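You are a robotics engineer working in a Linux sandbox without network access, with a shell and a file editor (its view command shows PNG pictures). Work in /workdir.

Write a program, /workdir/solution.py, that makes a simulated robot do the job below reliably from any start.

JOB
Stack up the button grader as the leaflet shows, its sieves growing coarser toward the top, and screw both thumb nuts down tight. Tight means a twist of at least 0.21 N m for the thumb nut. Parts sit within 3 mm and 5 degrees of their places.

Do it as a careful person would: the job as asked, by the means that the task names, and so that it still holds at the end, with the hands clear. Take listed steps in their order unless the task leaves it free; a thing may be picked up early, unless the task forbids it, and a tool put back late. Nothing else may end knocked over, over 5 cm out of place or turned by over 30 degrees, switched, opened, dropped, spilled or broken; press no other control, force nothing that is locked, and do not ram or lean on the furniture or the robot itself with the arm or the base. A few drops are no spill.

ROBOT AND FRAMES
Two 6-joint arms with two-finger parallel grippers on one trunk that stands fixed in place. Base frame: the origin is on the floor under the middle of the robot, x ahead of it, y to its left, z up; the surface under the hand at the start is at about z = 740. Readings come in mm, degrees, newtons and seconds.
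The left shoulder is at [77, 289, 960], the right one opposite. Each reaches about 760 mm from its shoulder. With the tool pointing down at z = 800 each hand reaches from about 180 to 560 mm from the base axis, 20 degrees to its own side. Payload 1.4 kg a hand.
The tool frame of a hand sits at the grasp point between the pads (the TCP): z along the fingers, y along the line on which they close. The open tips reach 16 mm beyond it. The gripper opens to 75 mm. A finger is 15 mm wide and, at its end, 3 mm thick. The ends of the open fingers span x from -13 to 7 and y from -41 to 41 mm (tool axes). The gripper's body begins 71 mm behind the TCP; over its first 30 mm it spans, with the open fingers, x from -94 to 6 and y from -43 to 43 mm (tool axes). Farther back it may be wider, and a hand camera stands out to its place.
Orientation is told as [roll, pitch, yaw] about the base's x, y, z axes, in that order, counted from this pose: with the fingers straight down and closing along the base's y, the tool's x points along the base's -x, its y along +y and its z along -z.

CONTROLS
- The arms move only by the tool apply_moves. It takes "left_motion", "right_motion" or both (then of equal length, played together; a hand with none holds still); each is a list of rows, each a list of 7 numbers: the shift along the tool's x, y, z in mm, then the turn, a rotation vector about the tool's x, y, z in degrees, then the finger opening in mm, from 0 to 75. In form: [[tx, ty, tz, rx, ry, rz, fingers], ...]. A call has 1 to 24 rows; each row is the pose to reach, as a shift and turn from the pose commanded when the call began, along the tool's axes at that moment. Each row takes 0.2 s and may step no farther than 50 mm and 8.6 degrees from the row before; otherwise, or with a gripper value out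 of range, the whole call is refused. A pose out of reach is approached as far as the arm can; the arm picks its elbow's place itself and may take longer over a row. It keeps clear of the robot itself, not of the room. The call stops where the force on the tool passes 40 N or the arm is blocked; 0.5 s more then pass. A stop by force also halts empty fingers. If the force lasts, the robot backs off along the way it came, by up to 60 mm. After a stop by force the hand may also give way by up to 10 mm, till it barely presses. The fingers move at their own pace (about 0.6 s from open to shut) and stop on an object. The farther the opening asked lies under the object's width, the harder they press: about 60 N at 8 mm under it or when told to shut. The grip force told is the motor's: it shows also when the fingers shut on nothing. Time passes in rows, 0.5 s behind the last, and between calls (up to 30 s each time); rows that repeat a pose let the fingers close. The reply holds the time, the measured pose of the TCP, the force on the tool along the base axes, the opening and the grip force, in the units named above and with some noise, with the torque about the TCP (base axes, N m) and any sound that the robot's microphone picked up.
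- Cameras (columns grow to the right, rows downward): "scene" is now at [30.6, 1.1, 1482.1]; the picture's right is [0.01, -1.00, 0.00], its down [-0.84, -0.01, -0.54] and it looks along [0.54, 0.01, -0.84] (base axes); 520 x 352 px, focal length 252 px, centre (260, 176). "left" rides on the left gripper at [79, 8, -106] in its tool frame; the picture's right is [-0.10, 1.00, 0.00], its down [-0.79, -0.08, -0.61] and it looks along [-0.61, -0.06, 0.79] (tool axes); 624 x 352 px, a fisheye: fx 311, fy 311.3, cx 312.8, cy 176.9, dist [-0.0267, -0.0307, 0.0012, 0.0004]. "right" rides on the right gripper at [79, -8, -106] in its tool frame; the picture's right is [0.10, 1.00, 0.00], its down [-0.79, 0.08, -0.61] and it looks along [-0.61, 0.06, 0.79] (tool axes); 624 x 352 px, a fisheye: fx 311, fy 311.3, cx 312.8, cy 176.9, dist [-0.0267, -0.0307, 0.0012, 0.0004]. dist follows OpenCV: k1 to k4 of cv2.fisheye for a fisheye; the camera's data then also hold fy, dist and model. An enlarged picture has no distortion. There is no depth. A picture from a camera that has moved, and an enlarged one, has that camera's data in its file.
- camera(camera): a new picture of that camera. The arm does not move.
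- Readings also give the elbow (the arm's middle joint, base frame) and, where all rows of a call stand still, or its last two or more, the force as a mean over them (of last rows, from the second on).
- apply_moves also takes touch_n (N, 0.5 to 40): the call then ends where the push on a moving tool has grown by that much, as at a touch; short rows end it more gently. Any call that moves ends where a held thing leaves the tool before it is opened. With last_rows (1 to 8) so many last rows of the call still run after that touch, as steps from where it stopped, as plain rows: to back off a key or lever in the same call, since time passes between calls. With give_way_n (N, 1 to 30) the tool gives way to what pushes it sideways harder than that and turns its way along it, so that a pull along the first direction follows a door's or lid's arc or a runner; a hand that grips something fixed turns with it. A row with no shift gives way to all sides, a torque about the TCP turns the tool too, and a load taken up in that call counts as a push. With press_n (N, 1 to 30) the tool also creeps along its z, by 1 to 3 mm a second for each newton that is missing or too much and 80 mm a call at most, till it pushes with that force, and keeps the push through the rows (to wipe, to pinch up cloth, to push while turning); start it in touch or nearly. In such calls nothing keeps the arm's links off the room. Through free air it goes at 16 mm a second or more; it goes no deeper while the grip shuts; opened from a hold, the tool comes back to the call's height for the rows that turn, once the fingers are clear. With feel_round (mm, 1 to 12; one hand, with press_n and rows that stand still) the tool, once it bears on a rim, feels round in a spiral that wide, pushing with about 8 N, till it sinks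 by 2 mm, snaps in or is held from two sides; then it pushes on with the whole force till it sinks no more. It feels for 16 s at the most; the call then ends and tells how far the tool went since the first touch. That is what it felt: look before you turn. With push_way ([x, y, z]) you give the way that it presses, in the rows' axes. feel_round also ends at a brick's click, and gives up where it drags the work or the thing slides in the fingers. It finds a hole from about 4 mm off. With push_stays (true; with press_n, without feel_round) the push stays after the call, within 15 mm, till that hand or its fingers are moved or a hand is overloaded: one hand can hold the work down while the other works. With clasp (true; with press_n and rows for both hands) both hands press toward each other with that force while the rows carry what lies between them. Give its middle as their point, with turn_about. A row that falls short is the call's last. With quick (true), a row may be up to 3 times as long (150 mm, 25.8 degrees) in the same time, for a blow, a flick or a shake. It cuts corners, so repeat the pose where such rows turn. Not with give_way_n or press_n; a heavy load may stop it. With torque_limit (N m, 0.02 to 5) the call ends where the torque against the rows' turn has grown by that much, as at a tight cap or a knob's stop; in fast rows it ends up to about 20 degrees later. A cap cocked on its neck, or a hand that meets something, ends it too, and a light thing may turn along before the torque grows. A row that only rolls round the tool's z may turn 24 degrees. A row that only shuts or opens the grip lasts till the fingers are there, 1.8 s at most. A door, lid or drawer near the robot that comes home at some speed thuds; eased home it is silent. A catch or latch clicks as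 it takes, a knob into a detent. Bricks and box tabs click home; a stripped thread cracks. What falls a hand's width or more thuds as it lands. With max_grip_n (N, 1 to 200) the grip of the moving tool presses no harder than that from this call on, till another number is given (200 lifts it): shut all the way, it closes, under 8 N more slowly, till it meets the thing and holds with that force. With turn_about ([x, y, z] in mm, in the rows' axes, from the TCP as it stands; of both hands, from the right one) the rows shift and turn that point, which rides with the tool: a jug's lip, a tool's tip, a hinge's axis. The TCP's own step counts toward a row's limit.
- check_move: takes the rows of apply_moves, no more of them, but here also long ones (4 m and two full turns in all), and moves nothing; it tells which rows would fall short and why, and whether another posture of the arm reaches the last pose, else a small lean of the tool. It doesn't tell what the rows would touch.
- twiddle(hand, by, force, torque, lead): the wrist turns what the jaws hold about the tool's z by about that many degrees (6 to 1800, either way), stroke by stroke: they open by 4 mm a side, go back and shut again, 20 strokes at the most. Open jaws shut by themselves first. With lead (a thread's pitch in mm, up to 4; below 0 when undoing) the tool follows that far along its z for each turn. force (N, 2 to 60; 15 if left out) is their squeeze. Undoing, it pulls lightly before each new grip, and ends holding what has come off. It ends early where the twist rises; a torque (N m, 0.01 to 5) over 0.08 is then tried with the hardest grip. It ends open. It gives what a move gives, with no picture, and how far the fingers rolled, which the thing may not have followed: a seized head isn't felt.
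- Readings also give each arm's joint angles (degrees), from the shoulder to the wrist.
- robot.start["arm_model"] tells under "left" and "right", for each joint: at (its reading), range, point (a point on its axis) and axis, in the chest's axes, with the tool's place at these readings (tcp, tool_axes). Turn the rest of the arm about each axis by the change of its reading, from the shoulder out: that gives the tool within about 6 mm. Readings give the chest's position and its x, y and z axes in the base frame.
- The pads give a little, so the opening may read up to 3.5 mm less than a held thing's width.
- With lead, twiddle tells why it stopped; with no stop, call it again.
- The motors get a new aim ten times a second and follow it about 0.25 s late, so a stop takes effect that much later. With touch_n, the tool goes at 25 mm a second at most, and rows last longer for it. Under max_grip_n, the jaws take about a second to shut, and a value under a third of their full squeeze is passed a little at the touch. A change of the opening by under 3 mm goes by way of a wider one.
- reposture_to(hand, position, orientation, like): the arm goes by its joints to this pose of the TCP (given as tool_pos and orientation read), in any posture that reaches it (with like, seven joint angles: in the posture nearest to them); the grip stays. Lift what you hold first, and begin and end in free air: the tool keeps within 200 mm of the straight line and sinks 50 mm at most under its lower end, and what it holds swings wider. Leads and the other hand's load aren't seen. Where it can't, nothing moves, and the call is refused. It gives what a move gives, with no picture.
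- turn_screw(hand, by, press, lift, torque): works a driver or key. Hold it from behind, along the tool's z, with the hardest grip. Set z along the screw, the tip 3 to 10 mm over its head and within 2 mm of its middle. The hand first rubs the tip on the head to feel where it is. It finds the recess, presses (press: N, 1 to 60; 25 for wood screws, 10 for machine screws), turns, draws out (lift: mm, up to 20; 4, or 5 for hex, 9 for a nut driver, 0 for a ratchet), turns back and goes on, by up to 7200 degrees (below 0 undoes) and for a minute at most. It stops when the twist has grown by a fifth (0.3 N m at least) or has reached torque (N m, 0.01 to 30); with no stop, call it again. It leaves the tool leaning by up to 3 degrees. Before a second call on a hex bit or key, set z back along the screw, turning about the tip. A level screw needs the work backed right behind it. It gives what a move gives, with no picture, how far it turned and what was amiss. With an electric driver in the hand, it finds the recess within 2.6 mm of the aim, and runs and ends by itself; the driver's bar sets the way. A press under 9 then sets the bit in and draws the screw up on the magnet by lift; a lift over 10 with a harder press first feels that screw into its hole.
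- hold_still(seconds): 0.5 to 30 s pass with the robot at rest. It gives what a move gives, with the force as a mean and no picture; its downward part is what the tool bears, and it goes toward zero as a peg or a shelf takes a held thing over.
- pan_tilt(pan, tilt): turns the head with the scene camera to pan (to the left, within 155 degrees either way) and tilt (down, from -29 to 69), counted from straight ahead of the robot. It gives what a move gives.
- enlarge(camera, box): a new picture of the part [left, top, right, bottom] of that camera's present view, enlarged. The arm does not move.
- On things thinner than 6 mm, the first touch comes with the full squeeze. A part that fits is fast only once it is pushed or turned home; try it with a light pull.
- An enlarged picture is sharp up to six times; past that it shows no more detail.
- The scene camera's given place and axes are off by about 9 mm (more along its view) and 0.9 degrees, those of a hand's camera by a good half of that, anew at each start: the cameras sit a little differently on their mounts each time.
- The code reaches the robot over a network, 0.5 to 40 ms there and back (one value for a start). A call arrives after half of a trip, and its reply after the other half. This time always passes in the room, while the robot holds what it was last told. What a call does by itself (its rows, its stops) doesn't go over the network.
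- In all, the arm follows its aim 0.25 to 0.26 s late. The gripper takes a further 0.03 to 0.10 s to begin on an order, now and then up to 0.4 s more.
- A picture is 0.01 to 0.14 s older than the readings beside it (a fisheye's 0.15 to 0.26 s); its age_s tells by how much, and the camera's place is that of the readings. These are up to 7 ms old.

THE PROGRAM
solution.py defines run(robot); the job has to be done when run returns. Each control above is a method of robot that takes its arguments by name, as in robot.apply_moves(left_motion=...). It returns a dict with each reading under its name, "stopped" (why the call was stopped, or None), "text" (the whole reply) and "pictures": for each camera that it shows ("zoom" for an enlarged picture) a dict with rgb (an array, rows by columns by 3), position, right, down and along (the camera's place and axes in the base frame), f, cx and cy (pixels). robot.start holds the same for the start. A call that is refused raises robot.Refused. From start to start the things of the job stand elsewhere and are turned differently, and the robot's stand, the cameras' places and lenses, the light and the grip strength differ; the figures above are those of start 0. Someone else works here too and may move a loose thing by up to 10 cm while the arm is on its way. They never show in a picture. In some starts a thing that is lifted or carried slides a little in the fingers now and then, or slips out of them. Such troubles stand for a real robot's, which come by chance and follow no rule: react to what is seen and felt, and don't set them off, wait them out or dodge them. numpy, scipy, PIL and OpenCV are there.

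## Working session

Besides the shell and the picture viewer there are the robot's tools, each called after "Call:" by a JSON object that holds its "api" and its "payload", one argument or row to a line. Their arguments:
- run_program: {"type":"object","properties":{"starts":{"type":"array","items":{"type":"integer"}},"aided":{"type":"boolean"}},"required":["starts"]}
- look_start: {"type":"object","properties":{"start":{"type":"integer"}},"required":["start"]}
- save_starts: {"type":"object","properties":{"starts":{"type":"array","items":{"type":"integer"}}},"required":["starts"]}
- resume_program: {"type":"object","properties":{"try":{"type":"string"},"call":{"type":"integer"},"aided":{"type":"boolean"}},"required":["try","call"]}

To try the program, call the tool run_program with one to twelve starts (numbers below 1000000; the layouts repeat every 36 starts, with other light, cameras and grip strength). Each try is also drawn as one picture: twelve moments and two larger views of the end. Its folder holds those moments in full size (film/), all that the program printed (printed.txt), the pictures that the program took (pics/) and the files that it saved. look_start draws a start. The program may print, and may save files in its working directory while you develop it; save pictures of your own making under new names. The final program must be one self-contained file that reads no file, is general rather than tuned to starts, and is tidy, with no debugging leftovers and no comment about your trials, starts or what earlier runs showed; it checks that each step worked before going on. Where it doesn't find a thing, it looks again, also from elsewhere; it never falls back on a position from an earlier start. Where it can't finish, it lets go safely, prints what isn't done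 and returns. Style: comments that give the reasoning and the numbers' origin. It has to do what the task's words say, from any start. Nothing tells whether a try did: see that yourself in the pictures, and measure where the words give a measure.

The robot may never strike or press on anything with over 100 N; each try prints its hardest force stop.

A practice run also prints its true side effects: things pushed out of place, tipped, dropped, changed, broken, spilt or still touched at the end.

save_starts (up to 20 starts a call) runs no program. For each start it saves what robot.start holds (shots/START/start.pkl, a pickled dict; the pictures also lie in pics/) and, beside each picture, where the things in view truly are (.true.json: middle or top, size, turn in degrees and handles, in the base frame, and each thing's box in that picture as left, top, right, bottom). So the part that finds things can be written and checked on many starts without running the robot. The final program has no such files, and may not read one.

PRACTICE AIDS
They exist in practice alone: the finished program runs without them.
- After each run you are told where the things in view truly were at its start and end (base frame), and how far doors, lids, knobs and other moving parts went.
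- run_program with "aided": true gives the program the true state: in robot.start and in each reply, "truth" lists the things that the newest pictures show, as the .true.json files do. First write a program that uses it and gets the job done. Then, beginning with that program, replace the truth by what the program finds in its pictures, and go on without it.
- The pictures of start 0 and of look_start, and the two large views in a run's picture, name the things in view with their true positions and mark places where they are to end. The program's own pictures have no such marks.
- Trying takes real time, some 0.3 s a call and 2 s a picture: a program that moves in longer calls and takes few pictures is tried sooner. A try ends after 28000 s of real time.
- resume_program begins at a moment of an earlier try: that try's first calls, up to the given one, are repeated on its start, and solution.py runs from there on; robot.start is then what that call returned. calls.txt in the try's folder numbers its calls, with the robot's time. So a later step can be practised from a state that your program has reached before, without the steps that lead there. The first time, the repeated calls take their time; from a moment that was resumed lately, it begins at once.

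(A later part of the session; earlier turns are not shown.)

Call:
{"api": "run_program", "payload": {
  "starts": [20,21,22,23,24,25,26,27,28,29,30,31]
}}

```text
start 20: the program ran to its end; ended at 1321 s after 860 calls; force stops 0; side effects: none; picture: runs/042_start20/film.png
truly, at the start (base frame, mm): grader base middle [553.0, 40.0, 828.0], turned -166.0 degrees; catch pan middle [319.0, -208.0, 755.0], turned 34.0 degrees; pink sieve middle [597.0, 230.0, 755.0], turned 131.0 degrees; teal sieve middle [465.0, -205.0, 755.0], turned -81.0 degrees; orange sieve middle [331.0, 215.0, 755.0], turned 2.0 degrees; purple sieve middle [615.0, -151.0, 755.0], turned -75.0 degrees; grader lid middle [456.0, 230.0, 757.0], turned -93.0 degrees; clamp bar middle [396.0, 36.0, 746.0], turned -89.0 degrees; collar middle [290.0, 121.0, 745.0], turned 121.0 degrees; collar middle [346.0, 25.0, 745.0], turned -68.0 degrees; thumb nut middle [289.0, 64.0, 750.0], turned 81.0 degrees; thumb nut middle [315.0, -80.0, 750.0], turned 179.0 degrees; teal box left front ear middle [354.0, -321.0, 741.0], turned to -0.0 degrees (shut 90.0, open 0.0); teal box left side middle [443.0, -321.0, 741.0], turned to 0.0 degrees (shut 90.0, open 0.0); blue t-shirt middle [399.0, 460.0, 762.0], its own corners (two of the hem, then the upper outer ends) [[373.0, 476.0, 741.0], [416.0, 428.0, 776.0], [413.0, 380.0, 773.0], [363.0, 561.0, 746.0]], the middle of its top edge [502.0, 398.0, 744.0], 25% lying open; teal box left back ear middle [529.0, -321.0, 741.0], turned to 0.0 degrees (shut 90.0, open 0.0)
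truly, at the end (base frame, mm): grader base middle [553.0, 40.0, 828.0], turned -167.0 degrees; catch pan middle [553.0, 40.0, 770.0], turned 82.0 degrees; pink sieve middle [553.0, 40.0, 794.0], turned 106.0 degrees; teal sieve middle [552.0, 41.0, 818.0], turned -51.0 degrees; orange sieve middle [552.0, 41.0, 842.0], turned 21.0 degrees; purple sieve middle [553.0, 40.0, 866.0], turned -58.0 degrees; grader lid middle [552.0, 40.0, 892.0], turned -109.0 degrees; clamp bar middle [553.0, 40.0, 891.0], turned -167.0 degrees; collar middle [489.0, 24.0, 902.0], turned 73.0 degrees; collar middle [619.0, 55.0, 902.0], turned -55.0 degrees; thumb nut middle [488.0, 24.0, 917.0], turned -106.0 degrees; thumb nut middle [618.0, 56.0, 918.0], turned 17.0 degrees; teal box inner wall middle [305.0, -450.0, 741.0], turned to -0.0 degrees (shut 90.0, open 0.0); teal box wall top middle [331.0, -450.0, 741.0], turned to -0.0 degrees (shut 90.0, open 0.0); teal box front wall middle [356.0, -450.0, 741.0], turned to -0.0 degrees (shut 90.0, open 0.0); blue t-shirt middle [399.0, 460.0, 762.0], its own corners (two of the hem, then the upper outer ends) [[373.0, 476.0, 741.0], [416.0, 428.0, 776.0], [413.0, 380.0, 773.0], [363.0, 561.0, 746.0]], the middle of its top edge [502.0, 398.0, 744.0], 25% lying open
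truly, parts that move: teal box left front ear turns from 90 (shut) to 0 (open) degrees: -0 at the start, -0 to -0 on the way, -0 at the end; teal box left side turns from 90 (shut) to 0 (open) degrees: 0 at the start, 0 to 0 on the way, 0 at the end; teal box left back ear turns from 90 (shut) to 0 (open) degrees: 0 at the start, 0 to 0 on the way, 0 at the end; teal box inner wall turns from 90 (shut) to 0 (open) degrees: -0 at the start, -0 to -0 on the way, -0 at the end; teal box wall top turns from 90 (shut) to 0 (open) degrees: -0 at the start, -0 to -0 on the way, -0 at the end; teal box front wall turns from 90 (shut) to 0 (open) degrees: -0 at the start, -0 to -0 on the way, -0 at the end; teal box right front ear turns from 90 (shut) to 0 (open) degrees: -0 at the start, -0 to -0 on the way, -0 at the end; teal box left lid wing turns from 90 (shut) to 0 (open) degrees: 0 at the start, 0 to 0 on the way, 0 at the end
The grader is stacked up and tight.

start 21: the program ran to its end; ended at 1548 s after 930 calls; force stops 0; side effects: none; picture: runs/042_start21/film.png
truly, at the start (base frame, mm): grader base middle [547.0, 51.0, 828.0], turned -92.0 degrees; catch pan middle [341.0, -86.0, 755.0], turned 157.0 degrees; pink sieve middle [669.0, 249.0, 755.0], turned 43.0 degrees; teal sieve middle [498.0, -119.0, 755.0], turned -107.0 degrees; orange sieve middle [357.0, 352.0, 755.0], turned 106.0 degrees; purple sieve middle [667.0, -143.0, 755.0], turned 107.0 degrees; grader lid middle [515.0, 272.0, 757.0], turned 107.0 degrees; clamp bar middle [439.0, 107.0, 746.0], turned -86.0 degrees; collar middle [343.0, 173.0, 745.0], turned -4.0 degrees; collar middle [405.0, 225.0, 745.0], turned 9.0 degrees; thumb nut middle [348.0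, 246.0, 750.0], turned -115.0 degrees; thumb nut middle [371.0, 82.0, 750.0], turned -74.0 degrees; teal box left front ear middle [404.0, -271.0, 741.0], turned to -0.0 degrees (shut 90.0, open 0.0); blue t-shirt middle [449.0, 511.0, 762.0], its own corners (two of the hem, then the upper outer ends) [[422.0, 526.0, 741.0], [466.0, 478.0, 776.0], [463.0, 430.0, 773.0], [413.0, 611.0, 746.0]], the middle of its top edge [552.0, 448.0, 744.0], 25% lying open; teal box left side middle [493.0, -271.0, 741.0], turned to 0.0 degrees (shut 90.0, open 0.0); teal box inner wall middle [355.0, -400.0, 741.0], turned to -0.0 degrees (shut 90.0, open 0.0)
truly, at the end (base frame, mm): grader base middle [531.0, 42.0, 828.0], turned -105.0 degrees; catch pan middle [531.0, 42.0, 770.0], turned 157.0 degrees; pink sieve middle [530.0, 42.0, 794.0], turned -23.0 degrees; teal sieve middle [529.0, 42.0, 818.0], turned -82.0 degrees; orange sieve middle [530.0, 43.0, 842.0], turned 26.0 degrees; purple sieve middle [530.0, 43.0, 866.0], turned 122.0 degrees; grader lid middle [531.0, 43.0, 892.0], turned 83.0 degrees; clamp bar middle [531.0, 43.0, 891.0], turned -105.0 degrees; collar middle [514.0, -22.0, 902.0], turned -23.0 degrees; collar middle [549.0, 107.0, 902.0], turned 1.0 degrees; thumb nut middle [548.0, 107.0, 918.0], turned 49.0 degrees; thumb nut middle [513.0, -23.0, 917.0], turned 53.0 degrees; teal box inner wall middle [355.0, -400.0, 741.0], turned to -0.0 degrees (shut 90.0, open 0.0); teal box wall top middle [381.0, -400.0, 741.0], turned to -0.0 degrees (shut 90.0, open 0.0); teal box right front ear middle [404.0, -529.0, 741.0], turned to -0.0 degrees (shut 90.0, open 0.0); teal box front wall middle [407.0, -400.0, 741.0], turned to -0.0 degrees (shut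 90.0, open 0.0)
truly, parts that move: teal box left front ear turns from 90 (shut) to 0 (open) degrees: -0 at the start, -0 to -0 on the way, -0 at the end; teal box left side turns from 90 (shut) to 0 (open) degrees: 0 at the start, 0 to 0 on the way, 0 at the end; teal box inner wall turns from 90 (shut) to 0 (open) degrees: -0 at the start, -0 to -0 on the way, -0 at the end; teal box wall top turns from 90 (shut) to 0 (open) degrees: -0 at the start, -0 to -0 on the way, -0 at the end; teal box right front ear turns from 90 (shut) to 0 (open) degrees: -0 at the start, -0 to -0 on the way, -0 at the end; teal box front wall turns from 90 (shut) to 0 (open) degrees: -0 at the start, -0 to -0 on the way, -0 at the end; teal box left back ear turns from 90 (shut) to 0 (open) degrees: 0 at the start, 0 to 0 on the way, 0 at the end; teal box left lid wing turns from 90 (shut) to 0 (open) degrees: 0 at the start, 0 to 0 on the way, 0 at the end
The grader is stacked up and tight.

start 22: the program ran to its end; ended at 1415 s after 886 calls; force stops 0; side effects: none; picture: runs/042_start22/film.png
truly, at the start (base frame, mm): grader base middle [527.0, 107.0, 828.0], turned -159.0 degrees; catch pan middle [306.0, -143.0, 755.0], turned 61.0 degrees; pink sieve middle [612.0, 267.0, 755.0], turned -97.0 degrees; teal sieve middle [480.0, -99.0, 755.0], turned -71.0 degrees; orange sieve middle [315.0, 320.0, 755.0], turned -167.0 degrees; purple sieve middle [620.0, -103.0, 755.0], turned -91.0 degrees; grader lid middle [453.0, 264.0, 757.0], turned -81.0 degrees; clamp bar middle [374.0, 67.0, 746.0], turned -95.0 degrees; collar middle [284.0, 221.0, 745.0], turned 177.0 degrees; collar middle [292.0, 28.0, 745.0], turned -87.0 degrees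; thumb nut middle [291.0, 105.0, 750.0], turned -56.0 degrees; thumb nut middle [412.0, -203.0, 750.0], turned -157.0 degrees; teal box left front ear middle [354.0, -271.0, 741.0], turned to -0.0 degrees (shut 90.0, open 0.0); teal box left side middle [443.0, -271.0, 741.0], turned to 0.0 degrees (shut 90.0, open 0.0); teal box left back ear middle [529.0, -271.0, 741.0], turned to 0.0 degrees (shut 90.0, open 0.0); blue t-shirt middle [399.0, 510.0, 762.0], its own corners (two of the hem, then the upper outer ends) [[373.0, 526.0, 741.0], [416.0, 478.0, 776.0], [413.0, 430.0, 773.0], [363.0, 611.0, 746.0]], the middle of its top edge [502.0, 448.0, 744.0], 25% lying open
truly, at the end (base frame, mm): grader base middle [527.0, 107.0, 828.0], turned -159.0 degrees; catch pan middle [527.0, 107.0, 770.0], turned 133.0 degrees; pink sieve middle [527.0, 107.0, 794.0], turned -89.0 degrees; teal sieve middle [527.0, 107.0, 818.0], turned -31.0 degrees; orange sieve middle [527.0, 108.0, 842.0], turned 123.0 degrees; purple sieve middle [527.0, 107.0, 866.0], turned -75.0 degrees; grader lid middle [527.0, 107.0, 892.0], turned -90.0 degrees; clamp bar middle [527.0, 107.0, 891.0], turned -159.0 degrees; collar middle [465.0, 84.0, 902.0], turned -107.0 degrees; collar middle [590.0, 131.0, 902.0], turned -39.0 degrees; thumb nut middle [590.0, 131.0, 918.0], turned -107.0 degrees; thumb nut middle [465.0, 84.0, 917.0], turned 8.0 degrees; teal box inner wall middle [305.0, -400.0, 741.0], turned to -0.0 degrees (shut 90.0, open 0.0); teal box wall top middle [331.0, -400.0, 741.0], turned to -0.0 degrees (shut 90.0, open 0.0); blue t-shirt middle [399.0, 510.0, 762.0], its own corners (two of the hem, then the upper outer ends) [[373.0, 526.0, 741.0], [416.0, 478.0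, 776.0], [413.0, 430.0, 773.0], [363.0, 611.0, 746.0]], the middle of its top edge [502.0, 448.0, 744.0], 25% lying open; teal box right front ear middle [354.0, -529.0, 741.0], turned to -0.0 degrees (shut 90.0, open 0.0)
truly, parts that move: teal box left front ear turns from 90 (shut) to 0 (open) degrees: -0 at the start, -0 to -0 on the way, -0 at the end; teal box left side turns from 90 (shut) to 0 (open) degrees: 0 at the start, 0 to 0 on the way, 0 at the end; teal box left back ear turns from 90 (shut) to 0 (open) degrees: 0 at the start, 0 to 0 on the way, 0 at the end; teal box inner wall turns from 90 (shut) to 0 (open) degrees: -0 at the start, -0 to -0 on the way, -0 at the end; teal box wall top turns from 90 (shut) to 0 (open) degrees: -0 at the start, -0 to -0 on the way, -0 at the end; teal box right front ear turns from 90 (shut) to 0 (open) degrees: -0 at the start, -0 to -0 on the way, -0 at the end; teal box front wall turns from 90 (shut) to 0 (open) degrees: -0 at the start, -0 to -0 on the way, -0 at the end; teal box left lid wing turns from 90 (shut) to 0 (open) degrees: 0 at the start, 0 to 0 on the way, 0 at the end
Mishap: the left arm stopped: stopped in row 9 (left hand): the held thing left the tool; the commanded pose is now the measured one.
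The grader is stacked up and tight.

start 23: the program ran to its end; ended at 1231 s after 783 calls; force stops 0; side effects: none; picture: runs/042_start23/film.png
truly, at the start (base frame, mm): grader base middle [469.0, -45.0, 828.0], turned 97.0 degrees; catch pan middle [284.0, -247.0, 755.0], turned -93.0 degrees; pink sieve middle [571.0, 148.0, 755.0], turned -89.0 degrees; teal sieve middle [409.0, -202.0, 755.0], turned -89.0 degrees; orange sieve middle [293.0, 181.0, 755.0], turned -160.0 degrees; purple sieve middle [546.0, -251.0, 755.0], turned -174.0 degrees; grader lid middle [429.0, 129.0, 757.0], turned -84.0 degrees; clamp bar middle [329.0, 7.0, 746.0], turned 88.0 degrees; collar middle [449.0, -290.0, 745.0], turned -12.0 degrees; collar middle [597.0, -68.0, 745.0], turned 23.0 degrees; thumb nut middle [247.0, 11.0, 750.0], turned -82.0 degrees; thumb nut middle [267.0, -126.0, 750.0], turned -178.0 degrees; teal box left front ear middle [304.0, -371.0, 741.0], turned to -0.0 degrees (shut 90.0, open 0.0); teal box left side middle [393.0, -371.0, 741.0], turned to 0.0 degrees (shut 90.0, open 0.0); teal box left back ear middle [479.0, -371.0, 741.0], turned to 0.0 degrees (shut 90.0, open 0.0); teal box left lid wing middle [564.0, -381.0, 741.0], turned to 0.0 degrees (shut 90.0, open 0.0)
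truly, at the end (base frame, mm): grader base middle [469.0, -45.0, 828.0], turned 97.0 degrees; catch pan middle [469.0, -45.0, 770.0], turned 80.0 degrees; pink sieve middle [469.0, -45.0, 794.0], turned -137.0 degrees; teal sieve middle [469.0, -45.0, 818.0], turned -23.0 degrees; orange sieve middle [469.0, -45.0, 842.0], turned -164.0 degrees; purple sieve middle [469.0, -45.0, 866.0], turned -115.0 degrees; grader lid middle [470.0, -44.0, 892.0], turned -108.0 degrees; clamp bar middle [470.0, -44.0, 891.0], turned 97.0 degrees; collar middle [478.0, -111.0, 902.0], turned 14.0 degrees; collar middle [462.0, 22.0, 902.0], turned 13.0 degrees; thumb nut middle [477.0, -111.0, 917.0], turned -44.0 degrees; thumb nut middle [461.0, 22.0, 918.0], turned 93.0 degrees; teal box inner wall middle [255.0, -500.0, 741.0], turned to -0.0 degrees (shut 90.0, open 0.0); teal box wall top middle [281.0, -500.0, 741.0], turned to -0.0 degrees (shut 90.0, open 0.0); teal box front wall middle [306.0, -500.0, 741.0], turned to -0.0 degrees (shut 90.0, open 0.0); blue t-shirt middle [349.0, 410.0, 762.0], its own corners (two of the hem, then the upper outer ends) [[323.0, 426.0, 741.0], [366.0, 378.0, 776.0], [363.0, 330.0, 773.0], [313.0, 511.0, 746.0]], the middle of its top edge [452.0, 348.0, 744.0], 25% lying open
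truly, parts that move: teal box left front ear turns from 90 (shut) to 0 (open) degrees: -0 at the start, -0 to -0 on the way, -0 at the end; teal box left side turns from 90 (shut) to 0 (open) degrees: 0 at the start, 0 to 0 on the way, 0 at the end; teal box left back ear turns from 90 (shut) to 0 (open) degrees: 0 at the start, 0 to 0 on the way, 0 at the end; teal box left lid wing turns from 90 (shut) to 0 (open) degrees: 0 at the start, 0 to 0 on the way, 0 at the end; teal box inner wall turns from 90 (shut) to 0 (open) degrees: -0 at the start, -0 to -0 on the way, -0 at the end; teal box wall top turns from 90 (shut) to 0 (open) degrees: -0 at the start, -0 to -0 on the way, -0 at the end; teal box front wall turns from 90 (shut) to 0 (open) degrees: -0 at the start, -0 to -0 on the way, -0 at the end
Mishap: a pose is out of the left arm's reach.
The grader is stacked up and tight.

start 24: the program ran to its end; ended at 1452 s after 928 calls; force stops 0; side effects: none; picture: runs/042_start24/film.png
truly, at the start (base frame, mm): grader base middle [606.0, -37.0, 828.0], turned -112.0 degrees; catch pan middle [368.0, -215.0, 755.0], turned 123.0 degrees; pink sieve middle [673.0, 164.0, 755.0], turned -76.0 degrees; teal sieve middle [521.0, -212.0, 755.0], turned -85.0 degrees; orange sieve middle [367.0, 237.0, 755.0], turned 69.0 degrees; purple sieve middle [675.0, -223.0, 755.0], turned -97.0 degrees; grader lid middle [503.0, 184.0, 757.0], turned -86.0 degrees; clamp bar middle [466.0, -46.0, 746.0], turned -98.0 degrees; collar middle [383.0, 114.0, 745.0], turned 23.0 degrees; thumb nut middle [372.0, 49.0, 750.0], turned -158.0 degrees; thumb nut middle [384.0, -95.0, 750.0], turned -42.0 degrees; teal box left front ear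 middle [404.0, -371.0, 741.0], turned to -0.0 degrees (shut 90.0, open 0.0); teal box left side middle [493.0, -371.0, 741.0], turned to 0.0 degrees (shut 90.0, open 0.0); teal box left back ear middle [579.0, -371.0, 741.0], turned to 0.0 degrees (shut 90.0, open 0.0); teal box inner wall middle [355.0, -500.0, 741.0], turned to -0.0 degrees (shut 90.0, open 0.0); teal box wall top middle [381.0, -500.0, 741.0], turned to -0.0 degrees (shut 90.0, open 0.0)
truly, at the end (base frame, mm): grader base middle [606.0, -37.0, 828.0], turned -112.0 degrees; catch pan middle [607.0, -37.0, 770.0], turned 160.0 degrees; pink sieve middle [607.0, -37.0, 794.0], turned -130.0 degrees; teal sieve middle [607.0, -37.0, 818.0], turned -63.0 degrees; orange sieve middle [607.0, -37.0, 842.0], turned 37.0 degrees; purple sieve middle [607.0, -36.0, 866.0], turned -76.0 degrees; grader lid middle [607.0, -37.0, 892.0], turned -110.0 degrees; clamp bar middle [606.0, -37.0, 891.0], turned -112.0 degrees; collar middle [632.0, 25.0, 902.0], turned 30.0 degrees; collar middle [581.0, -99.0, 902.0], turned -128.0 degrees; thumb nut middle [581.0, -99.0, 917.0], turned -37.0 degrees; thumb nut middle [632.0, 25.0, 918.0], turned 143.0 degrees; teal box inner wall middle [355.0, -500.0, 741.0], turned to -0.0 degrees (shut 90.0, open 0.0); teal box wall top middle [381.0, -500.0, 741.0], turned to -0.0 degrees (shut 90.0, open 0.0); teal box front wall middle [407.0, -500.0, 741.0], turned to -0.0 degrees (shut 90.0, open 0.0); teal box left front ear middle [404.0, -371.0, 741.0], turned to -0.0 degrees (shut 90.0, open 0.0)
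truly, parts that move: teal box left front ear turns from 90 (shut) to 0 (open) degrees: -0 at the start, -0 to -0 on the way, -0 at the end; teal box left side turns from 90 (shut) to 0 (open) degrees: 0 at the start, 0 to 0 on the way, 0 at the end; teal box left back ear turns from 90 (shut) to 0 (open) degrees: 0 at the start, 0 to 0 on the way, 0 at the end; teal box inner wall turns from 90 (shut) to 0 (open) degrees: -0 at the start, -0 to -0 on the way, -0 at the end; teal box wall top turns from 90 (shut) to 0 (open) degrees: -0 at the start, -0 to -0 on the way, -0 at the end; teal box front wall turns from 90 (shut) to 0 (open) degrees: -0 at the start, -0 to -0 on the way, -0 at the end; teal box left lid wing turns from 90 (shut) to 0 (open) degrees: 0 at the start, 0 to 0 on the way, 0 at the end; teal box back wall turns from 90 (shut) to 0 (open) degrees: -0 at the start, -0 to -0 on the way, -0 at the end
The grader is stacked up and tight.

start 25: the program ran to its end; ended at 1437 s after 880 calls; force stops 0; side effects: none; picture: runs/042_start25/film.png
truly, at the start (base frame, mm): grader base middle [598.0, -34.0, 828.0], turned 110.0 degrees; catch pan middle [391.0, -290.0, 755.0], turned -104.0 degrees; pink sieve middle [674.0, 174.0, 755.0], turned -83.0 degrees; teal sieve middle [531.0, -261.0, 755.0], turned -110.0 degrees; orange sieve middle [375.0, 183.0, 755.0], turned -96.0 degrees; purple sieve middle [679.0, -234.0, 755.0], turned -77.0 degrees; grader lid middle [528.0, 154.0, 757.0], turned -86.0 degrees; clamp bar middle [430.0, -111.0, 746.0], turned -93.0 degrees; collar middle [431.0, 65.0, 745.0], turned 105.0 degrees; collar middle [366.0, -75.0, 745.0], turned -15.0 degrees; thumb nut middle [323.0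, 53.0, 750.0], turned -150.0 degrees; thumb nut middle [362.0, -170.0, 750.0], turned -104.0 degrees; teal box left front ear middle [404.0, -371.0, 741.0], turned to -0.0 degrees (shut 90.0, open 0.0); teal box left side middle [493.0, -371.0, 741.0], turned to 0.0 degrees (shut 90.0, open 0.0); blue t-shirt middle [449.0, 411.0, 762.0], its own corners (two of the hem, then the upper outer ends) [[422.0, 426.0, 741.0], [466.0, 378.0, 776.0], [463.0, 330.0, 773.0], [413.0, 511.0, 746.0]], the middle of its top edge [552.0, 348.0, 744.0], 25% lying open; teal box inner wall middle [355.0, -500.0, 741.0], turned to -0.0 degrees (shut 90.0, open 0.0)
truly, at the end (base frame, mm): grader base middle [579.0, -30.0, 828.0], turned 124.0 degrees; catch pan middle [578.0, -30.0, 770.0], turned -97.0 degrees; pink sieve middle [578.0, -30.0, 794.0], turned -92.0 degrees; teal sieve middle [579.0, -30.0, 818.0], turned -117.0 degrees; orange sieve middle [579.0, -30.0, 842.0], turned -140.0 degrees; purple sieve middle [579.0, -31.0, 866.0], turned -67.0 degrees; grader lid middle [579.0, -30.0, 892.0], turned -110.0 degrees; clamp bar middle [578.0, -31.0, 891.0], turned -56.0 degrees; collar middle [541.0, 25.0, 902.0], turned 101.0 degrees; collar middle [615.0, -86.0, 902.0], turned -7.0 degrees; thumb nut middle [616.0, -86.0, 918.0], turned -6.0 degrees; thumb nut middle [541.0, 25.0, 917.0], turned 77.0 degrees; teal box inner wall middle [355.0, -500.0, 741.0], turned to -0.0 degrees (shut 90.0, open 0.0); teal box wall top middle [381.0, -500.0, 741.0], turned to -0.0 degrees (shut 90.0, open 0.0); teal box front wall middle [407.0, -500.0, 741.0], turned to -0.0 degrees (shut 90.0, open 0.0); blue t-shirt middle [449.0, 411.0, 762.0], its own corners (two of the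 hem, then the upper outer ends) [[422.0, 426.0, 741.0], [466.0, 378.0, 776.0], [463.0, 330.0, 773.0], [413.0, 511.0, 746.0]], the middle of its top edge [552.0, 348.0, 744.0], 25% lying open
truly, parts that move: teal box left front ear turns from 90 (shut) to 0 (open) degrees: -0 at the start, -0 to -0 on the way, -0 at the end; teal box left side turns from 90 (shut) to 0 (open) degrees: 0 at the start, 0 to 0 on the way, 0 at the end; teal box inner wall turns from 90 (shut) to 0 (open) degrees: -0 at the start, -0 to -0 on the way, -0 at the end; teal box wall top turns from 90 (shut) to 0 (open) degrees: -0 at the start, -0 to -0 on the way, -0 at the end; teal box front wall turns from 90 (shut) to 0 (open) degrees: -0 at the start, -0 to -0 on the way, -0 at the end; teal box left back ear turns from 90 (shut) to 0 (open) degrees: 0 at the start, 0 to 0 on the way, 0 at the end; teal box left lid wing turns from 90 (shut) to 0 (open) degrees: 0 at the start, 0 to 0 on the way, 0 at the end; teal box lid turns from 90 (shut) to 0 (open) degrees: -0 at the start, -0 to -0 on the way, -0 at the end
The grader is stacked up and tight.

start 26: the program ran to its end; ended at 603 s after 385 calls; force stops 0; side effects: none; picture: runs/042_start26/film.png
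truly, at the start (base frame, mm): grader base middle [546.0, -7.0, 828.0], turned -90.0 degrees; catch pan middle [362.0, -263.0, 755.0], turned 142.0 degrees; pink sieve middle [677.0, 99.0, 755.0], turned -82.0 degrees; teal sieve middle [503.0, -261.0, 755.0], turned 84.0 degrees; orange sieve middle [365.0, 236.0, 755.0], turned -69.0 degrees; purple sieve middle [656.0, -202.0, 755.0], turned -95.0 degrees; grader lid middle [507.0, 199.0, 757.0], turned 1.0 degrees; clamp bar middle [409.0, -89.0, 746.0], turned -93.0 degrees; collar middle [656.0, -61.0, 745.0], turned 152.0 degrees; collar middle [418.0, 121.0, 745.0], turned -172.0 degrees; thumb nut middle [338.0, -45.0, 750.0], turned 176.0 degrees; thumb nut middle [339.0, -154.0, 750.0], turned -71.0 degrees; blue t-shirt middle [449.0, 411.0, 762.0], its own corners (two of the hem, then the upper outer ends) [[422.0, 426.0, 741.0], [466.0, 378.0, 776.0], [463.0, 330.0, 773.0], [413.0, 511.0, 746.0]], the middle of its top edge [552.0, 348.0, 744.0], 25% lying open; teal box left front ear middle [404.0, -371.0, 741.0], turned to -0.0 degrees (shut 90.0, open 0.0)
truly, at the end (base frame, mm): grader base middle [546.0, -7.0, 828.0], turned -90.0 degrees; catch pan middle [546.0, -7.0, 770.0], turned 158.0 degrees; pink sieve middle [546.0, -6.0, 794.0], turned -90.0 degrees; teal sieve middle [547.0, -7.0, 818.0], turned 139.0 degrees; orange sieve middle [546.0, -7.0, 842.0], turned -103.0 degrees; purple sieve middle [546.0, -7.0, 866.0], turned -61.0 degrees; grader lid middle [546.0, -7.0, 892.0], turned -15.0 degrees; clamp bar middle [523.0, -255.0, 746.0], turned -180.0 degrees; collar middle [656.0, -61.0, 745.0], turned 152.0 degrees; collar middle [418.0, 121.0, 745.0], turned -172.0 degrees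; thumb nut middle [338.0, -45.0, 750.0], turned 176.0 degrees; thumb nut middle [339.0, -154.0, 750.0], turned -71.0 degrees; teal box inner wall middle [355.0, -500.0, 741.0], turned to -0.0 degrees (shut 90.0, open 0.0); teal box wall top middle [381.0, -500.0, 741.0], turned to -0.0 degrees (shut 90.0, open 0.0); teal box front wall middle [407.0, -500.0, 741.0], turned to -0.0 degrees (shut 90.0, open 0.0); teal box left front ear middle [404.0, -371.0, 741.0], turned to -0.0 degrees (shut 90.0, open 0.0)
truly, parts that move: teal box left front ear turns from 90 (shut) to 0 (open) degrees: -0 at the start, -0 to -0 on the way, -0 at the end; teal box inner wall turns from 90 (shut) to 0 (open) degrees: -0 at the start, -0 to -0 on the way, -0 at the end; teal box wall top turns from 90 (shut) to 0 (open) degrees: -0 at the start, -0 to -0 on the way, -0 at the end; teal box front wall turns from 90 (shut) to 0 (open) degrees: -0 at the start, -0 to -0 on the way, -0 at the end; teal box left side turns from 90 (shut) to 0 (open) degrees: 0 at the start, 0 to 0 on the way, 0 at the end; teal box left back ear turns from 90 (shut) to 0 (open) degrees: 0 at the start, 0 to 0 on the way, 0 at the end; teal box left lid wing turns from 90 (shut) to 0 (open) degrees: 0 at the start, 0 to 0 on the way, 0 at the end
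Mishap: the clamp bar cannot be seated as it is held.
Mishap: the clamp bar cannot be seated as it is held.
Mishap: a pose is out of the right arm's reach.
Mishap: a pose is out of the right arm's reach.
Mishap: the left arm stopped: stopped in row 7 (left hand): the held thing left the tool; the commanded pose is now the measured one.
Mishap: a pose is out of the right arm's reach.
Mishap: a pose is out of the right arm's reach.
Giving up: the same step has failed seven times.
Not done: the clamp bar is not in place; the collar is not in place; the collar is not in place; the thumb nut is not in place; the thumb nut is not in place; a thumb nut is not tight; a thumb nut is not tight.

start 27: the program ran to its end; ended at 1310 s after 827 calls; force stops 0; side effects: none; picture: runs/042_start27/film.png
truly, at the start (base frame, mm): grader base middle [600.0, -79.0, 828.0], turned 104.0 degrees; catch pan middle [320.0, -284.0, 755.0], turned 54.0 degrees; pink sieve middle [634.0, 106.0, 755.0], turned -96.0 degrees; teal sieve middle [465.0, -317.0, 755.0], turned -85.0 degrees; orange sieve middle [307.0, 136.0, 755.0], turned 39.0 degrees; purple sieve middle [589.0, -301.0, 755.0], turned -95.0 degrees; grader lid middle [480.0, 117.0, 757.0], turned -93.0 degrees; clamp bar middle [401.0, -92.0, 746.0], turned -99.0 degrees; collar middle [434.0, 32.0, 745.0], turned -44.0 degrees; collar middle [312.0, -50.0, 745.0], turned -106.0 degrees; thumb nut middle [468.0, -38.0, 750.0], turned -34.0 degrees; thumb nut middle [352.0, 31.0, 750.0], turned 92.0 degrees; teal box left front ear middle [354.0, -421.0, 741.0], turned to -0.0 degrees (shut 90.0, open 0.0); teal box left side middle [443.0, -421.0, 741.0], turned to 0.0 degrees (shut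 90.0, open 0.0); teal box left back ear middle [529.0, -421.0, 741.0], turned to 0.0 degrees (shut 90.0, open 0.0); blue t-shirt middle [399.0, 360.0, 762.0], its own corners (two of the hem, then the upper outer ends) [[373.0, 376.0, 741.0], [416.0, 328.0, 776.0], [413.0, 280.0, 773.0], [363.0, 461.0, 746.0]], the middle of its top edge [502.0, 298.0, 744.0], 25% lying open
truly, at the end (base frame, mm): grader base middle [564.0, -98.0, 828.0], turned 74.0 degrees; catch pan middle [564.0, -99.0, 770.0], turned 154.0 degrees; pink sieve middle [564.0, -99.0, 794.0], turned -149.0 degrees; teal sieve middle [564.0, -98.0, 818.0], turned -20.0 degrees; orange sieve middle [564.0, -99.0, 842.0], turned 16.0 degrees; purple sieve middle [564.0, -98.0, 866.0], turned -61.0 degrees; grader lid middle [564.0, -98.0, 892.0], turned -133.0 degrees; clamp bar middle [563.0, -98.0, 891.0], turned -106.0 degrees; collar middle [545.0, -163.0, 902.0], turned -69.0 degrees; collar middle [582.0, -34.0, 902.0], turned -140.0 degrees; thumb nut middle [546.0, -163.0, 917.0], turned 62.0 degrees; thumb nut middle [582.0, -34.0, 918.0], turned -97.0 degrees; teal box inner wall middle [305.0, -550.0, 741.0], turned to -0.0 degrees (shut 90.0, open 0.0); teal box left front ear middle [354.0, -421.0, 741.0], turned to -0.0 degrees (shut 90.0, open 0.0); teal box wall top middle [331.0, -550.0, 741.0], turned to -0.0 degrees (shut 90.0, open 0.0); teal box front wall middle [356.0, -550.0, 741.0], turned to -0.0 degrees (shut 90.0, open 0.0)
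truly, parts that move: teal box left front ear turns from 90 (shut) to 0 (open) degrees: -0 at the start, -0 to -0 on the way, -0 at the end; teal box left side turns from 90 (shut) to 0 (open) degrees: 0 at the start, 0 to 0 on the way, 0 at the end; teal box left back ear turns from 90 (shut) to 0 (open) degrees: 0 at the start, 0 to 0 on the way, 0 at the end; teal box inner wall turns from 90 (shut) to 0 (open) degrees: -0 at the start, -0 to -0 on the way, -0 at the end; teal box wall top turns from 90 (shut) to 0 (open) degrees: -0 at the start, -0 to -0 on the way, -0 at the end; teal box front wall turns from 90 (shut) to 0 (open) degrees: -0 at the start, -0 to -0 on the way, -0 at the end; teal box left lid wing turns from 90 (shut) to 0 (open) degrees: 0 at the start, 0 to 0 on the way, 0 at the end
Mishap: the pink sieve is not where it was seen.
The grader is stacked up and tight.

start 28: the program ran to its end; ended at 1258 s after 813 calls; force stops 0; side effects: none; picture: runs/042_start28/film.png
truly, at the start (base frame, mm): grader base middle [460.0, -79.0, 828.0], turned -97.0 degrees; catch pan middle [286.0, -289.0, 755.0], turned -104.0 degrees; pink sieve middle [572.0, 115.0, 755.0], turned -58.0 degrees; teal sieve middle [437.0, -296.0, 755.0], turned -78.0 degrees; orange sieve middle [269.0, 65.0, 755.0], turned -90.0 degrees; purple sieve middle [570.0, -253.0, 755.0], turned -97.0 degrees; grader lid middle [434.0, 105.0, 757.0], turned 87.0 degrees; clamp bar middle [347.0, -88.0, 746.0], turned -93.0 degrees; collar middle [257.0, -67.0, 745.0], turned 79.0 degrees; collar middle [264.0, -112.0, 745.0], turned -132.0 degrees; thumb nut middle [244.0, -19.0, 750.0], turned -82.0 degrees; thumb nut middle [278.0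, -173.0, 750.0], turned 60.0 degrees; teal box left front ear middle [304.0, -421.0, 741.0], turned to -0.0 degrees (shut 90.0, open 0.0); teal box left side middle [393.0, -421.0, 741.0], turned to 0.0 degrees (shut 90.0, open 0.0); teal box left back ear middle [479.0, -421.0, 741.0], turned to 0.0 degrees (shut 90.0, open 0.0); blue t-shirt middle [349.0, 360.0, 762.0], its own corners (two of the hem, then the upper outer ends) [[323.0, 376.0, 741.0], [366.0, 328.0, 776.0], [363.0, 280.0, 773.0], [313.0, 461.0, 746.0]], the middle of its top edge [452.0, 298.0, 744.0], 25% lying open
truly, at the end (base frame, mm): grader base middle [460.0, -79.0, 828.0], turned -97.0 degrees; catch pan middle [460.0, -78.0, 770.0], turned 26.0 degrees; pink sieve middle [459.0, -79.0, 794.0], turned -124.0 degrees; teal sieve middle [459.0, -79.0, 818.0], turned 6.0 degrees; orange sieve middle [459.0, -79.0, 842.0], turned -86.0 degrees; purple sieve middle [459.0, -79.0, 866.0], turned -53.0 degrees; grader lid middle [459.0, -79.0, 892.0], turned 79.0 degrees; clamp bar middle [460.0, -79.0, 891.0], turned -96.0 degrees; collar middle [452.0, -145.0, 902.0], turned 24.0 degrees; collar middle [467.0, -12.0, 902.0], turned -100.0 degrees; thumb nut middle [468.0, -12.0, 917.0], turned 122.0 degrees; thumb nut middle [453.0, -145.0, 918.0], turned -159.0 degrees; teal box inner wall middle [255.0, -550.0, 741.0], turned to -0.0 degrees (shut 90.0, open 0.0); teal box wall top middle [281.0, -550.0, 741.0], turned to -0.0 degrees (shut 90.0, open 0.0); teal box left front ear middle [304.0, -421.0, 741.0], turned to -0.0 degrees (shut 90.0, open 0.0); teal box front wall middle [306.0, -550.0, 741.0], turned to -0.0 degrees (shut 90.0, open 0.0)
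truly, parts that move: teal box left front ear turns from 90 (shut) to 0 (open) degrees: -0 at the start, -0 to -0 on the way, -0 at the end; teal box left side turns from 90 (shut) to 0 (open) degrees: 0 at the start, 0 to 0 on the way, 0 at the end; teal box left back ear turns from 90 (shut) to 0 (open) degrees: 0 at the start, 0 to 0 on the way, 0 at the end; teal box inner wall turns from 90 (shut) to 0 (open) degrees: -0 at the start, -0 to -0 on the way, -0 at the end; teal box wall top turns from 90 (shut) to 0 (open) degrees: -0 at the start, -0 to -0 on the way, -0 at the end; teal box front wall turns from 90 (shut) to 0 (open) degrees: -0 at the start, -0 to -0 on the way, -0 at the end; teal box left lid wing turns from 90 (shut) to 0 (open) degrees: 0 at the start, 0 to 0 on the way, 0 at the end
Mishap: the clamp bar is not where it was seen.
The grader is stacked up and tight.

start 29: the program ran to its end; ended at 1496 s after 996 calls; force stops 0; side effects: none; picture: runs/042_start29/film.png
truly, at the start (base frame, mm): grader base middle [634.0, -19.0, 828.0], turned 13.0 degrees; catch pan middle [391.0, -233.0, 755.0], turned -169.0 degrees; pink sieve middle [687.0, 130.0, 755.0], turned -100.0 degrees; teal sieve middle [517.0, -220.0, 755.0], turned -92.0 degrees; orange sieve middle [384.0, 213.0, 755.0], turned -61.0 degrees; purple sieve middle [663.0, -257.0, 755.0], turned -56.0 degrees; grader lid middle [523.0, 166.0, 757.0], turned -86.0 degrees; clamp bar middle [432.0, 2.0, 746.0], turned -88.0 degrees; collar middle [358.0, -128.0, 745.0], turned 180.0 degrees; collar middle [540.0, -133.0, 745.0], turned -26.0 degrees; thumb nut middle [346.0, 78.0, 750.0], turned -85.0 degrees; thumb nut middle [342.0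, -32.0, 750.0], turned 49.0 degrees; teal box left front ear middle [404.0, -371.0, 741.0], turned to -0.0 degrees (shut 90.0, open 0.0); teal box left side middle [493.0, -371.0, 741.0], turned to 0.0 degrees (shut 90.0, open 0.0); blue t-shirt middle [449.0, 411.0, 762.0], its own corners (two of the hem, then the upper outer ends) [[422.0, 426.0, 741.0], [466.0, 378.0, 776.0], [463.0, 330.0, 773.0], [413.0, 511.0, 746.0]], the middle of its top edge [552.0, 348.0, 744.0], 25% lying open; teal box inner wall middle [355.0, -500.0, 741.0], turned to -0.0 degrees (shut 90.0, open 0.0)
truly, at the end (base frame, mm): grader base middle [591.0, -28.0, 828.0], turned 3.0 degrees; catch pan middle [590.0, -28.0, 770.0], turned -173.0 degrees; pink sieve middle [590.0, -29.0, 794.0], turned -117.0 degrees; teal sieve middle [589.0, -30.0, 818.0], turned -81.0 degrees; orange sieve middle [589.0, -30.0, 842.0], turned -89.0 degrees; purple sieve middle [590.0, -29.0, 866.0], turned 2.0 degrees; grader lid middle [591.0, -29.0, 892.0], turned -115.0 degrees; clamp bar middle [591.0, -28.0, 891.0], turned -177.0 degrees; collar middle [658.0, -25.0, 902.0], turned 152.0 degrees; collar middle [524.0, -31.0, 902.0], turned 14.0 degrees; thumb nut middle [524.0, -31.0, 917.0], turned 40.0 degrees; thumb nut middle [658.0, -25.0, 917.0], turned 169.0 degrees; teal box inner wall middle [355.0, -500.0, 741.0], turned to -0.0 degrees (shut 90.0, open 0.0); teal box wall top middle [381.0, -500.0, 741.0], turned to -0.0 degrees (shut 90.0, open 0.0); teal box front wall middle [407.0, -500.0, 741.0], turned to -0.0 degrees (shut 90.0, open 0.0); teal box left front ear middle [404.0, -371.0, 741.0], turned to -0.0 degrees (shut 90.0, open 0.0)
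truly, parts that move: teal box left front ear turns from 90 (shut) to 0 (open) degrees: -0 at the start, -0 to -0 on the way, -0 at the end; teal box left side turns from 90 (shut) to 0 (open) degrees: 0 at the start, 0 to 0 on the way, 0 at the end; teal box inner wall turns from 90 (shut) to 0 (open) degrees: -0 at the start, -0 to -0 on the way, -0 at the end; teal box wall top turns from 90 (shut) to 0 (open) degrees: -0 at the start, -0 to -0 on the way, -0 at the end; teal box front wall turns from 90 (shut) to 0 (open) degrees: -0 at the start, -0 to -0 on the way, -0 at the end; teal box left back ear turns from 90 (shut) to 0 (open) degrees: 0 at the start, 0 to 0 on the way, 0 at the end; teal box left lid wing turns from 90 (shut) to 0 (open) degrees: 0 at the start, 0 to 0 on the way, 0 at the end; teal box lid turns from 90 (shut) to 0 (open) degrees: -0 at the start, -0 to -0 on the way, -0 at the end
Mishap: the purple sieve is not where it was seen.
Mishap: the purple sieve is not where it was seen.
Mishap: the right arm stopped: stopped in row 3 (right hand): the held thing left the tool; the commanded pose is now the measured one.
The grader is stacked up and tight.

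start 30: the program ran to its end; ended at 1506 s after 967 calls; force stops 0; side effects: none; picture: runs/042_start30/film.png
truly, at the start (base frame, mm): grader base middle [612.0, -23.0, 828.0], turned -39.0 degrees; catch pan middle [379.0, -244.0, 755.0], turned -14.0 degrees; pink sieve middle [689.0, 160.0, 755.0], turned -95.0 degrees; teal sieve middle [518.0, -206.0, 755.0], turned -102.0 degrees; orange sieve middle [381.0, 166.0, 755.0], turned -79.0 degrees; purple sieve middle [665.0, -210.0, 755.0], turned -99.0 degrees; grader lid middle [529.0, 187.0, 757.0], turned 87.0 degrees; clamp bar middle [401.0, -38.0, 746.0], turned 165.0 degrees; collar middle [355.0, 72.0, 745.0], turned 173.0 degrees; collar middle [526.0, -298.0, 745.0], turned 29.0 degrees; thumb nut middle [348.0, -144.0, 750.0], turned 23.0 degrees; thumb nut middle [429.0, 60.0, 750.0], turned -51.0 degrees; teal box left front ear middle [404.0, -371.0, 741.0], turned to -0.0 degrees (shut 90.0, open 0.0); teal box left side middle [493.0, -371.0, 741.0], turned to 0.0 degrees (shut 90.0, open 0.0); teal box inner wall middle [355.0, -500.0, 741.0], turned to -0.0 degrees (shut 90.0, open 0.0); teal box wall top middle [381.0, -500.0, 741.0], turned to -0.0 degrees (shut 90.0, open 0.0)
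truly, at the end (base frame, mm): grader base middle [612.0, -24.0, 828.0], turned -39.0 degrees; catch pan middle [613.0, -23.0, 770.0], turned -40.0 degrees; pink sieve middle [612.0, -23.0, 794.0], turned -115.0 degrees; teal sieve middle [611.0, -23.0, 818.0], turned -102.0 degrees; orange sieve middle [611.0, -23.0, 842.0], turned -120.0 degrees; purple sieve middle [611.0, -24.0, 866.0], turned -90.0 degrees; grader lid middle [611.0, -24.0, 892.0], turned 62.0 degrees; clamp bar middle [611.0, -24.0, 891.0], turned 141.0 degrees; collar middle [664.0, -67.0, 902.0], turned 148.0 degrees; collar middle [560.0, 19.0, 902.0], turned 92.0 degrees; thumb nut middle [664.0, -66.0, 917.0], turned 135.0 degrees; thumb nut middle [560.0, 19.0, 917.0], turned 61.0 degrees; teal box inner wall middle [355.0, -500.0, 741.0], turned to -0.0 degrees (shut 90.0, open 0.0); teal box wall top middle [381.0, -500.0, 741.0], turned to -0.0 degrees (shut 90.0, open 0.0); teal box front wall middle [406.0, -500.0, 741.0], turned to -0.0 degrees (shut 90.0, open 0.0); teal box left front ear middle [404.0, -371.0, 741.0], turned to -0.0 degrees (shut 90.0, open 0.0)
truly, parts that move: teal box left front ear turns from 90 (shut) to 0 (open) degrees: -0 at the start, -0 to -0 on the way, -0 at the end; teal box left side turns from 90 (shut) to 0 (open) degrees: 0 at the start, 0 to 0 on the way, 0 at the end; teal box inner wall turns from 90 (shut) to 0 (open) degrees: -0 at the start, -0 to -0 on the way, -0 at the end; teal box wall top turns from 90 (shut) to 0 (open) degrees: -0 at the start, -0 to -0 on the way, -0 at the end; teal box front wall turns from 90 (shut) to 0 (open) degrees: -0 at the start, -0 to -0 on the way, -0 at the end; teal box left back ear turns from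 90 (shut) to 0 (open) degrees: 0 at the start, 0 to 0 on the way, 0 at the end; teal box left lid wing turns from 90 (shut) to 0 (open) degrees: 0 at the start, 0 to 0 on the way, 0 at the end; teal box lid turns from 90 (shut) to 0 (open) degrees: -0 at the start, -0 to -0 on the way, -0 at the end
The grader is stacked up and tight.

start 31: the program ran to its end; ended at 1299 s after 846 calls; force stops 0; side effects: none; picture: runs/042_start31/film.png
truly, at the start (base frame, mm): grader base middle [504.0, 91.0, 828.0], turned 93.0 degrees; catch pan middle [325.0, -149.0, 755.0], turned -132.0 degrees; pink sieve middle [628.0, 269.0, 755.0], turned 167.0 degrees; teal sieve middle [473.0, -127.0, 755.0], turned -96.0 degrees; orange sieve middle [325.0, 331.0, 755.0], turned -152.0 degrees; purple sieve middle [617.0, -152.0, 755.0], turned -128.0 degrees; grader lid middle [477.0, 286.0, 757.0], turned -127.0 degrees; clamp bar middle [352.0, 63.0, 746.0], turned -93.0 degrees; collar middle [405.0, 159.0, 745.0], turned 14.0 degrees; collar middle [484.0, -40.0, 745.0], turned 54.0 degrees; thumb nut middle [290.0, 187.0, 750.0], turned -116.0 degrees; thumb nut middle [289.0, -8.0, 750.0], turned -101.0 degrees; teal box left front ear middle [354.0, -271.0, 741.0], turned to -0.0 degrees (shut 90.0, open 0.0); teal box left side middle [443.0, -271.0, 741.0], turned to 0.0 degrees (shut 90.0, open 0.0); teal box left back ear middle [529.0, -271.0, 741.0], turned to 0.0 degrees (shut 90.0, open 0.0); blue t-shirt middle [399.0, 510.0, 762.0], its own corners (two of the hem, then the upper outer ends) [[373.0, 526.0, 741.0], [416.0, 478.0, 776.0], [413.0, 430.0, 773.0], [363.0, 611.0, 746.0]], the middle of its top edge [502.0, 448.0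, 744.0], 25% lying open
truly, at the end (base frame, mm): grader base middle [503.0, 91.0, 828.0], turned 93.0 degrees; catch pan middle [503.0, 91.0, 770.0], turned -151.0 degrees; pink sieve middle [503.0, 91.0, 794.0], turned 101.0 degrees; teal sieve middle [503.0, 92.0, 818.0], turned -105.0 degrees; orange sieve middle [504.0, 92.0, 842.0], turned 101.0 degrees; purple sieve middle [504.0, 92.0, 866.0], turned -86.0 degrees; grader lid middle [503.0, 91.0, 892.0], turned -151.0 degrees; clamp bar middle [503.0, 90.0, 891.0], turned -87.0 degrees; collar middle [499.0, 157.0, 902.0], turned 31.0 degrees; collar middle [507.0, 24.0, 902.0], turned 16.0 degrees; thumb nut middle [499.0, 158.0, 917.0], turned 81.0 degrees; thumb nut middle [507.0, 24.0, 917.0], turned 83.0 degrees; teal box inner wall middle [305.0, -400.0, 741.0], turned to -0.0 degrees (shut 90.0, open 0.0); teal box wall top middle [331.0, -400.0, 741.0], turned to -0.0 degrees (shut 90.0, open 0.0); teal box front wall middle [356.0, -400.0, 741.0], turned to -0.0 degrees (shut 90.0, open 0.0); blue t-shirt middle [399.0, 510.0, 762.0], its own corners (two of the hem, then the upper outer ends) [[373.0, 526.0, 741.0], [416.0, 478.0, 776.0], [413.0, 430.0, 773.0], [363.0, 611.0, 746.0]], the middle of its top edge [502.0, 448.0, 744.0], 25% lying open
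truly, parts that move: teal box left front ear turns from 90 (shut) to 0 (open) degrees: -0 at the start, -0 to -0 on the way, -0 at the end; teal box left side turns from 90 (shut) to 0 (open) degrees: 0 at the start, 0 to 0 on the way, 0 at the end; teal box left back ear turns from 90 (shut) to 0 (open) degrees: 0 at the start, 0 to 0 on the way, 0 at the end; teal box inner wall turns from 90 (shut) to 0 (open) degrees: -0 at the start, -0 to -0 on the way, -0 at the end; teal box wall top turns from 90 (shut) to 0 (open) degrees: -0 at the start, -0 to -0 on the way, -0 at the end; teal box front wall turns from 90 (shut) to 0 (open) degrees: -0 at the start, -0 to -0 on the way, -0 at the end; teal box right front ear turns from 90 (shut) to 0 (open) degrees: -0 at the start, -0 to -0 on the way, -0 at the end; teal box left lid wing turns from 90 (shut) to 0 (open) degrees: 0 at the start, 0 to 0 on the way, 0 at the end
The grader is stacked up and tight.
```

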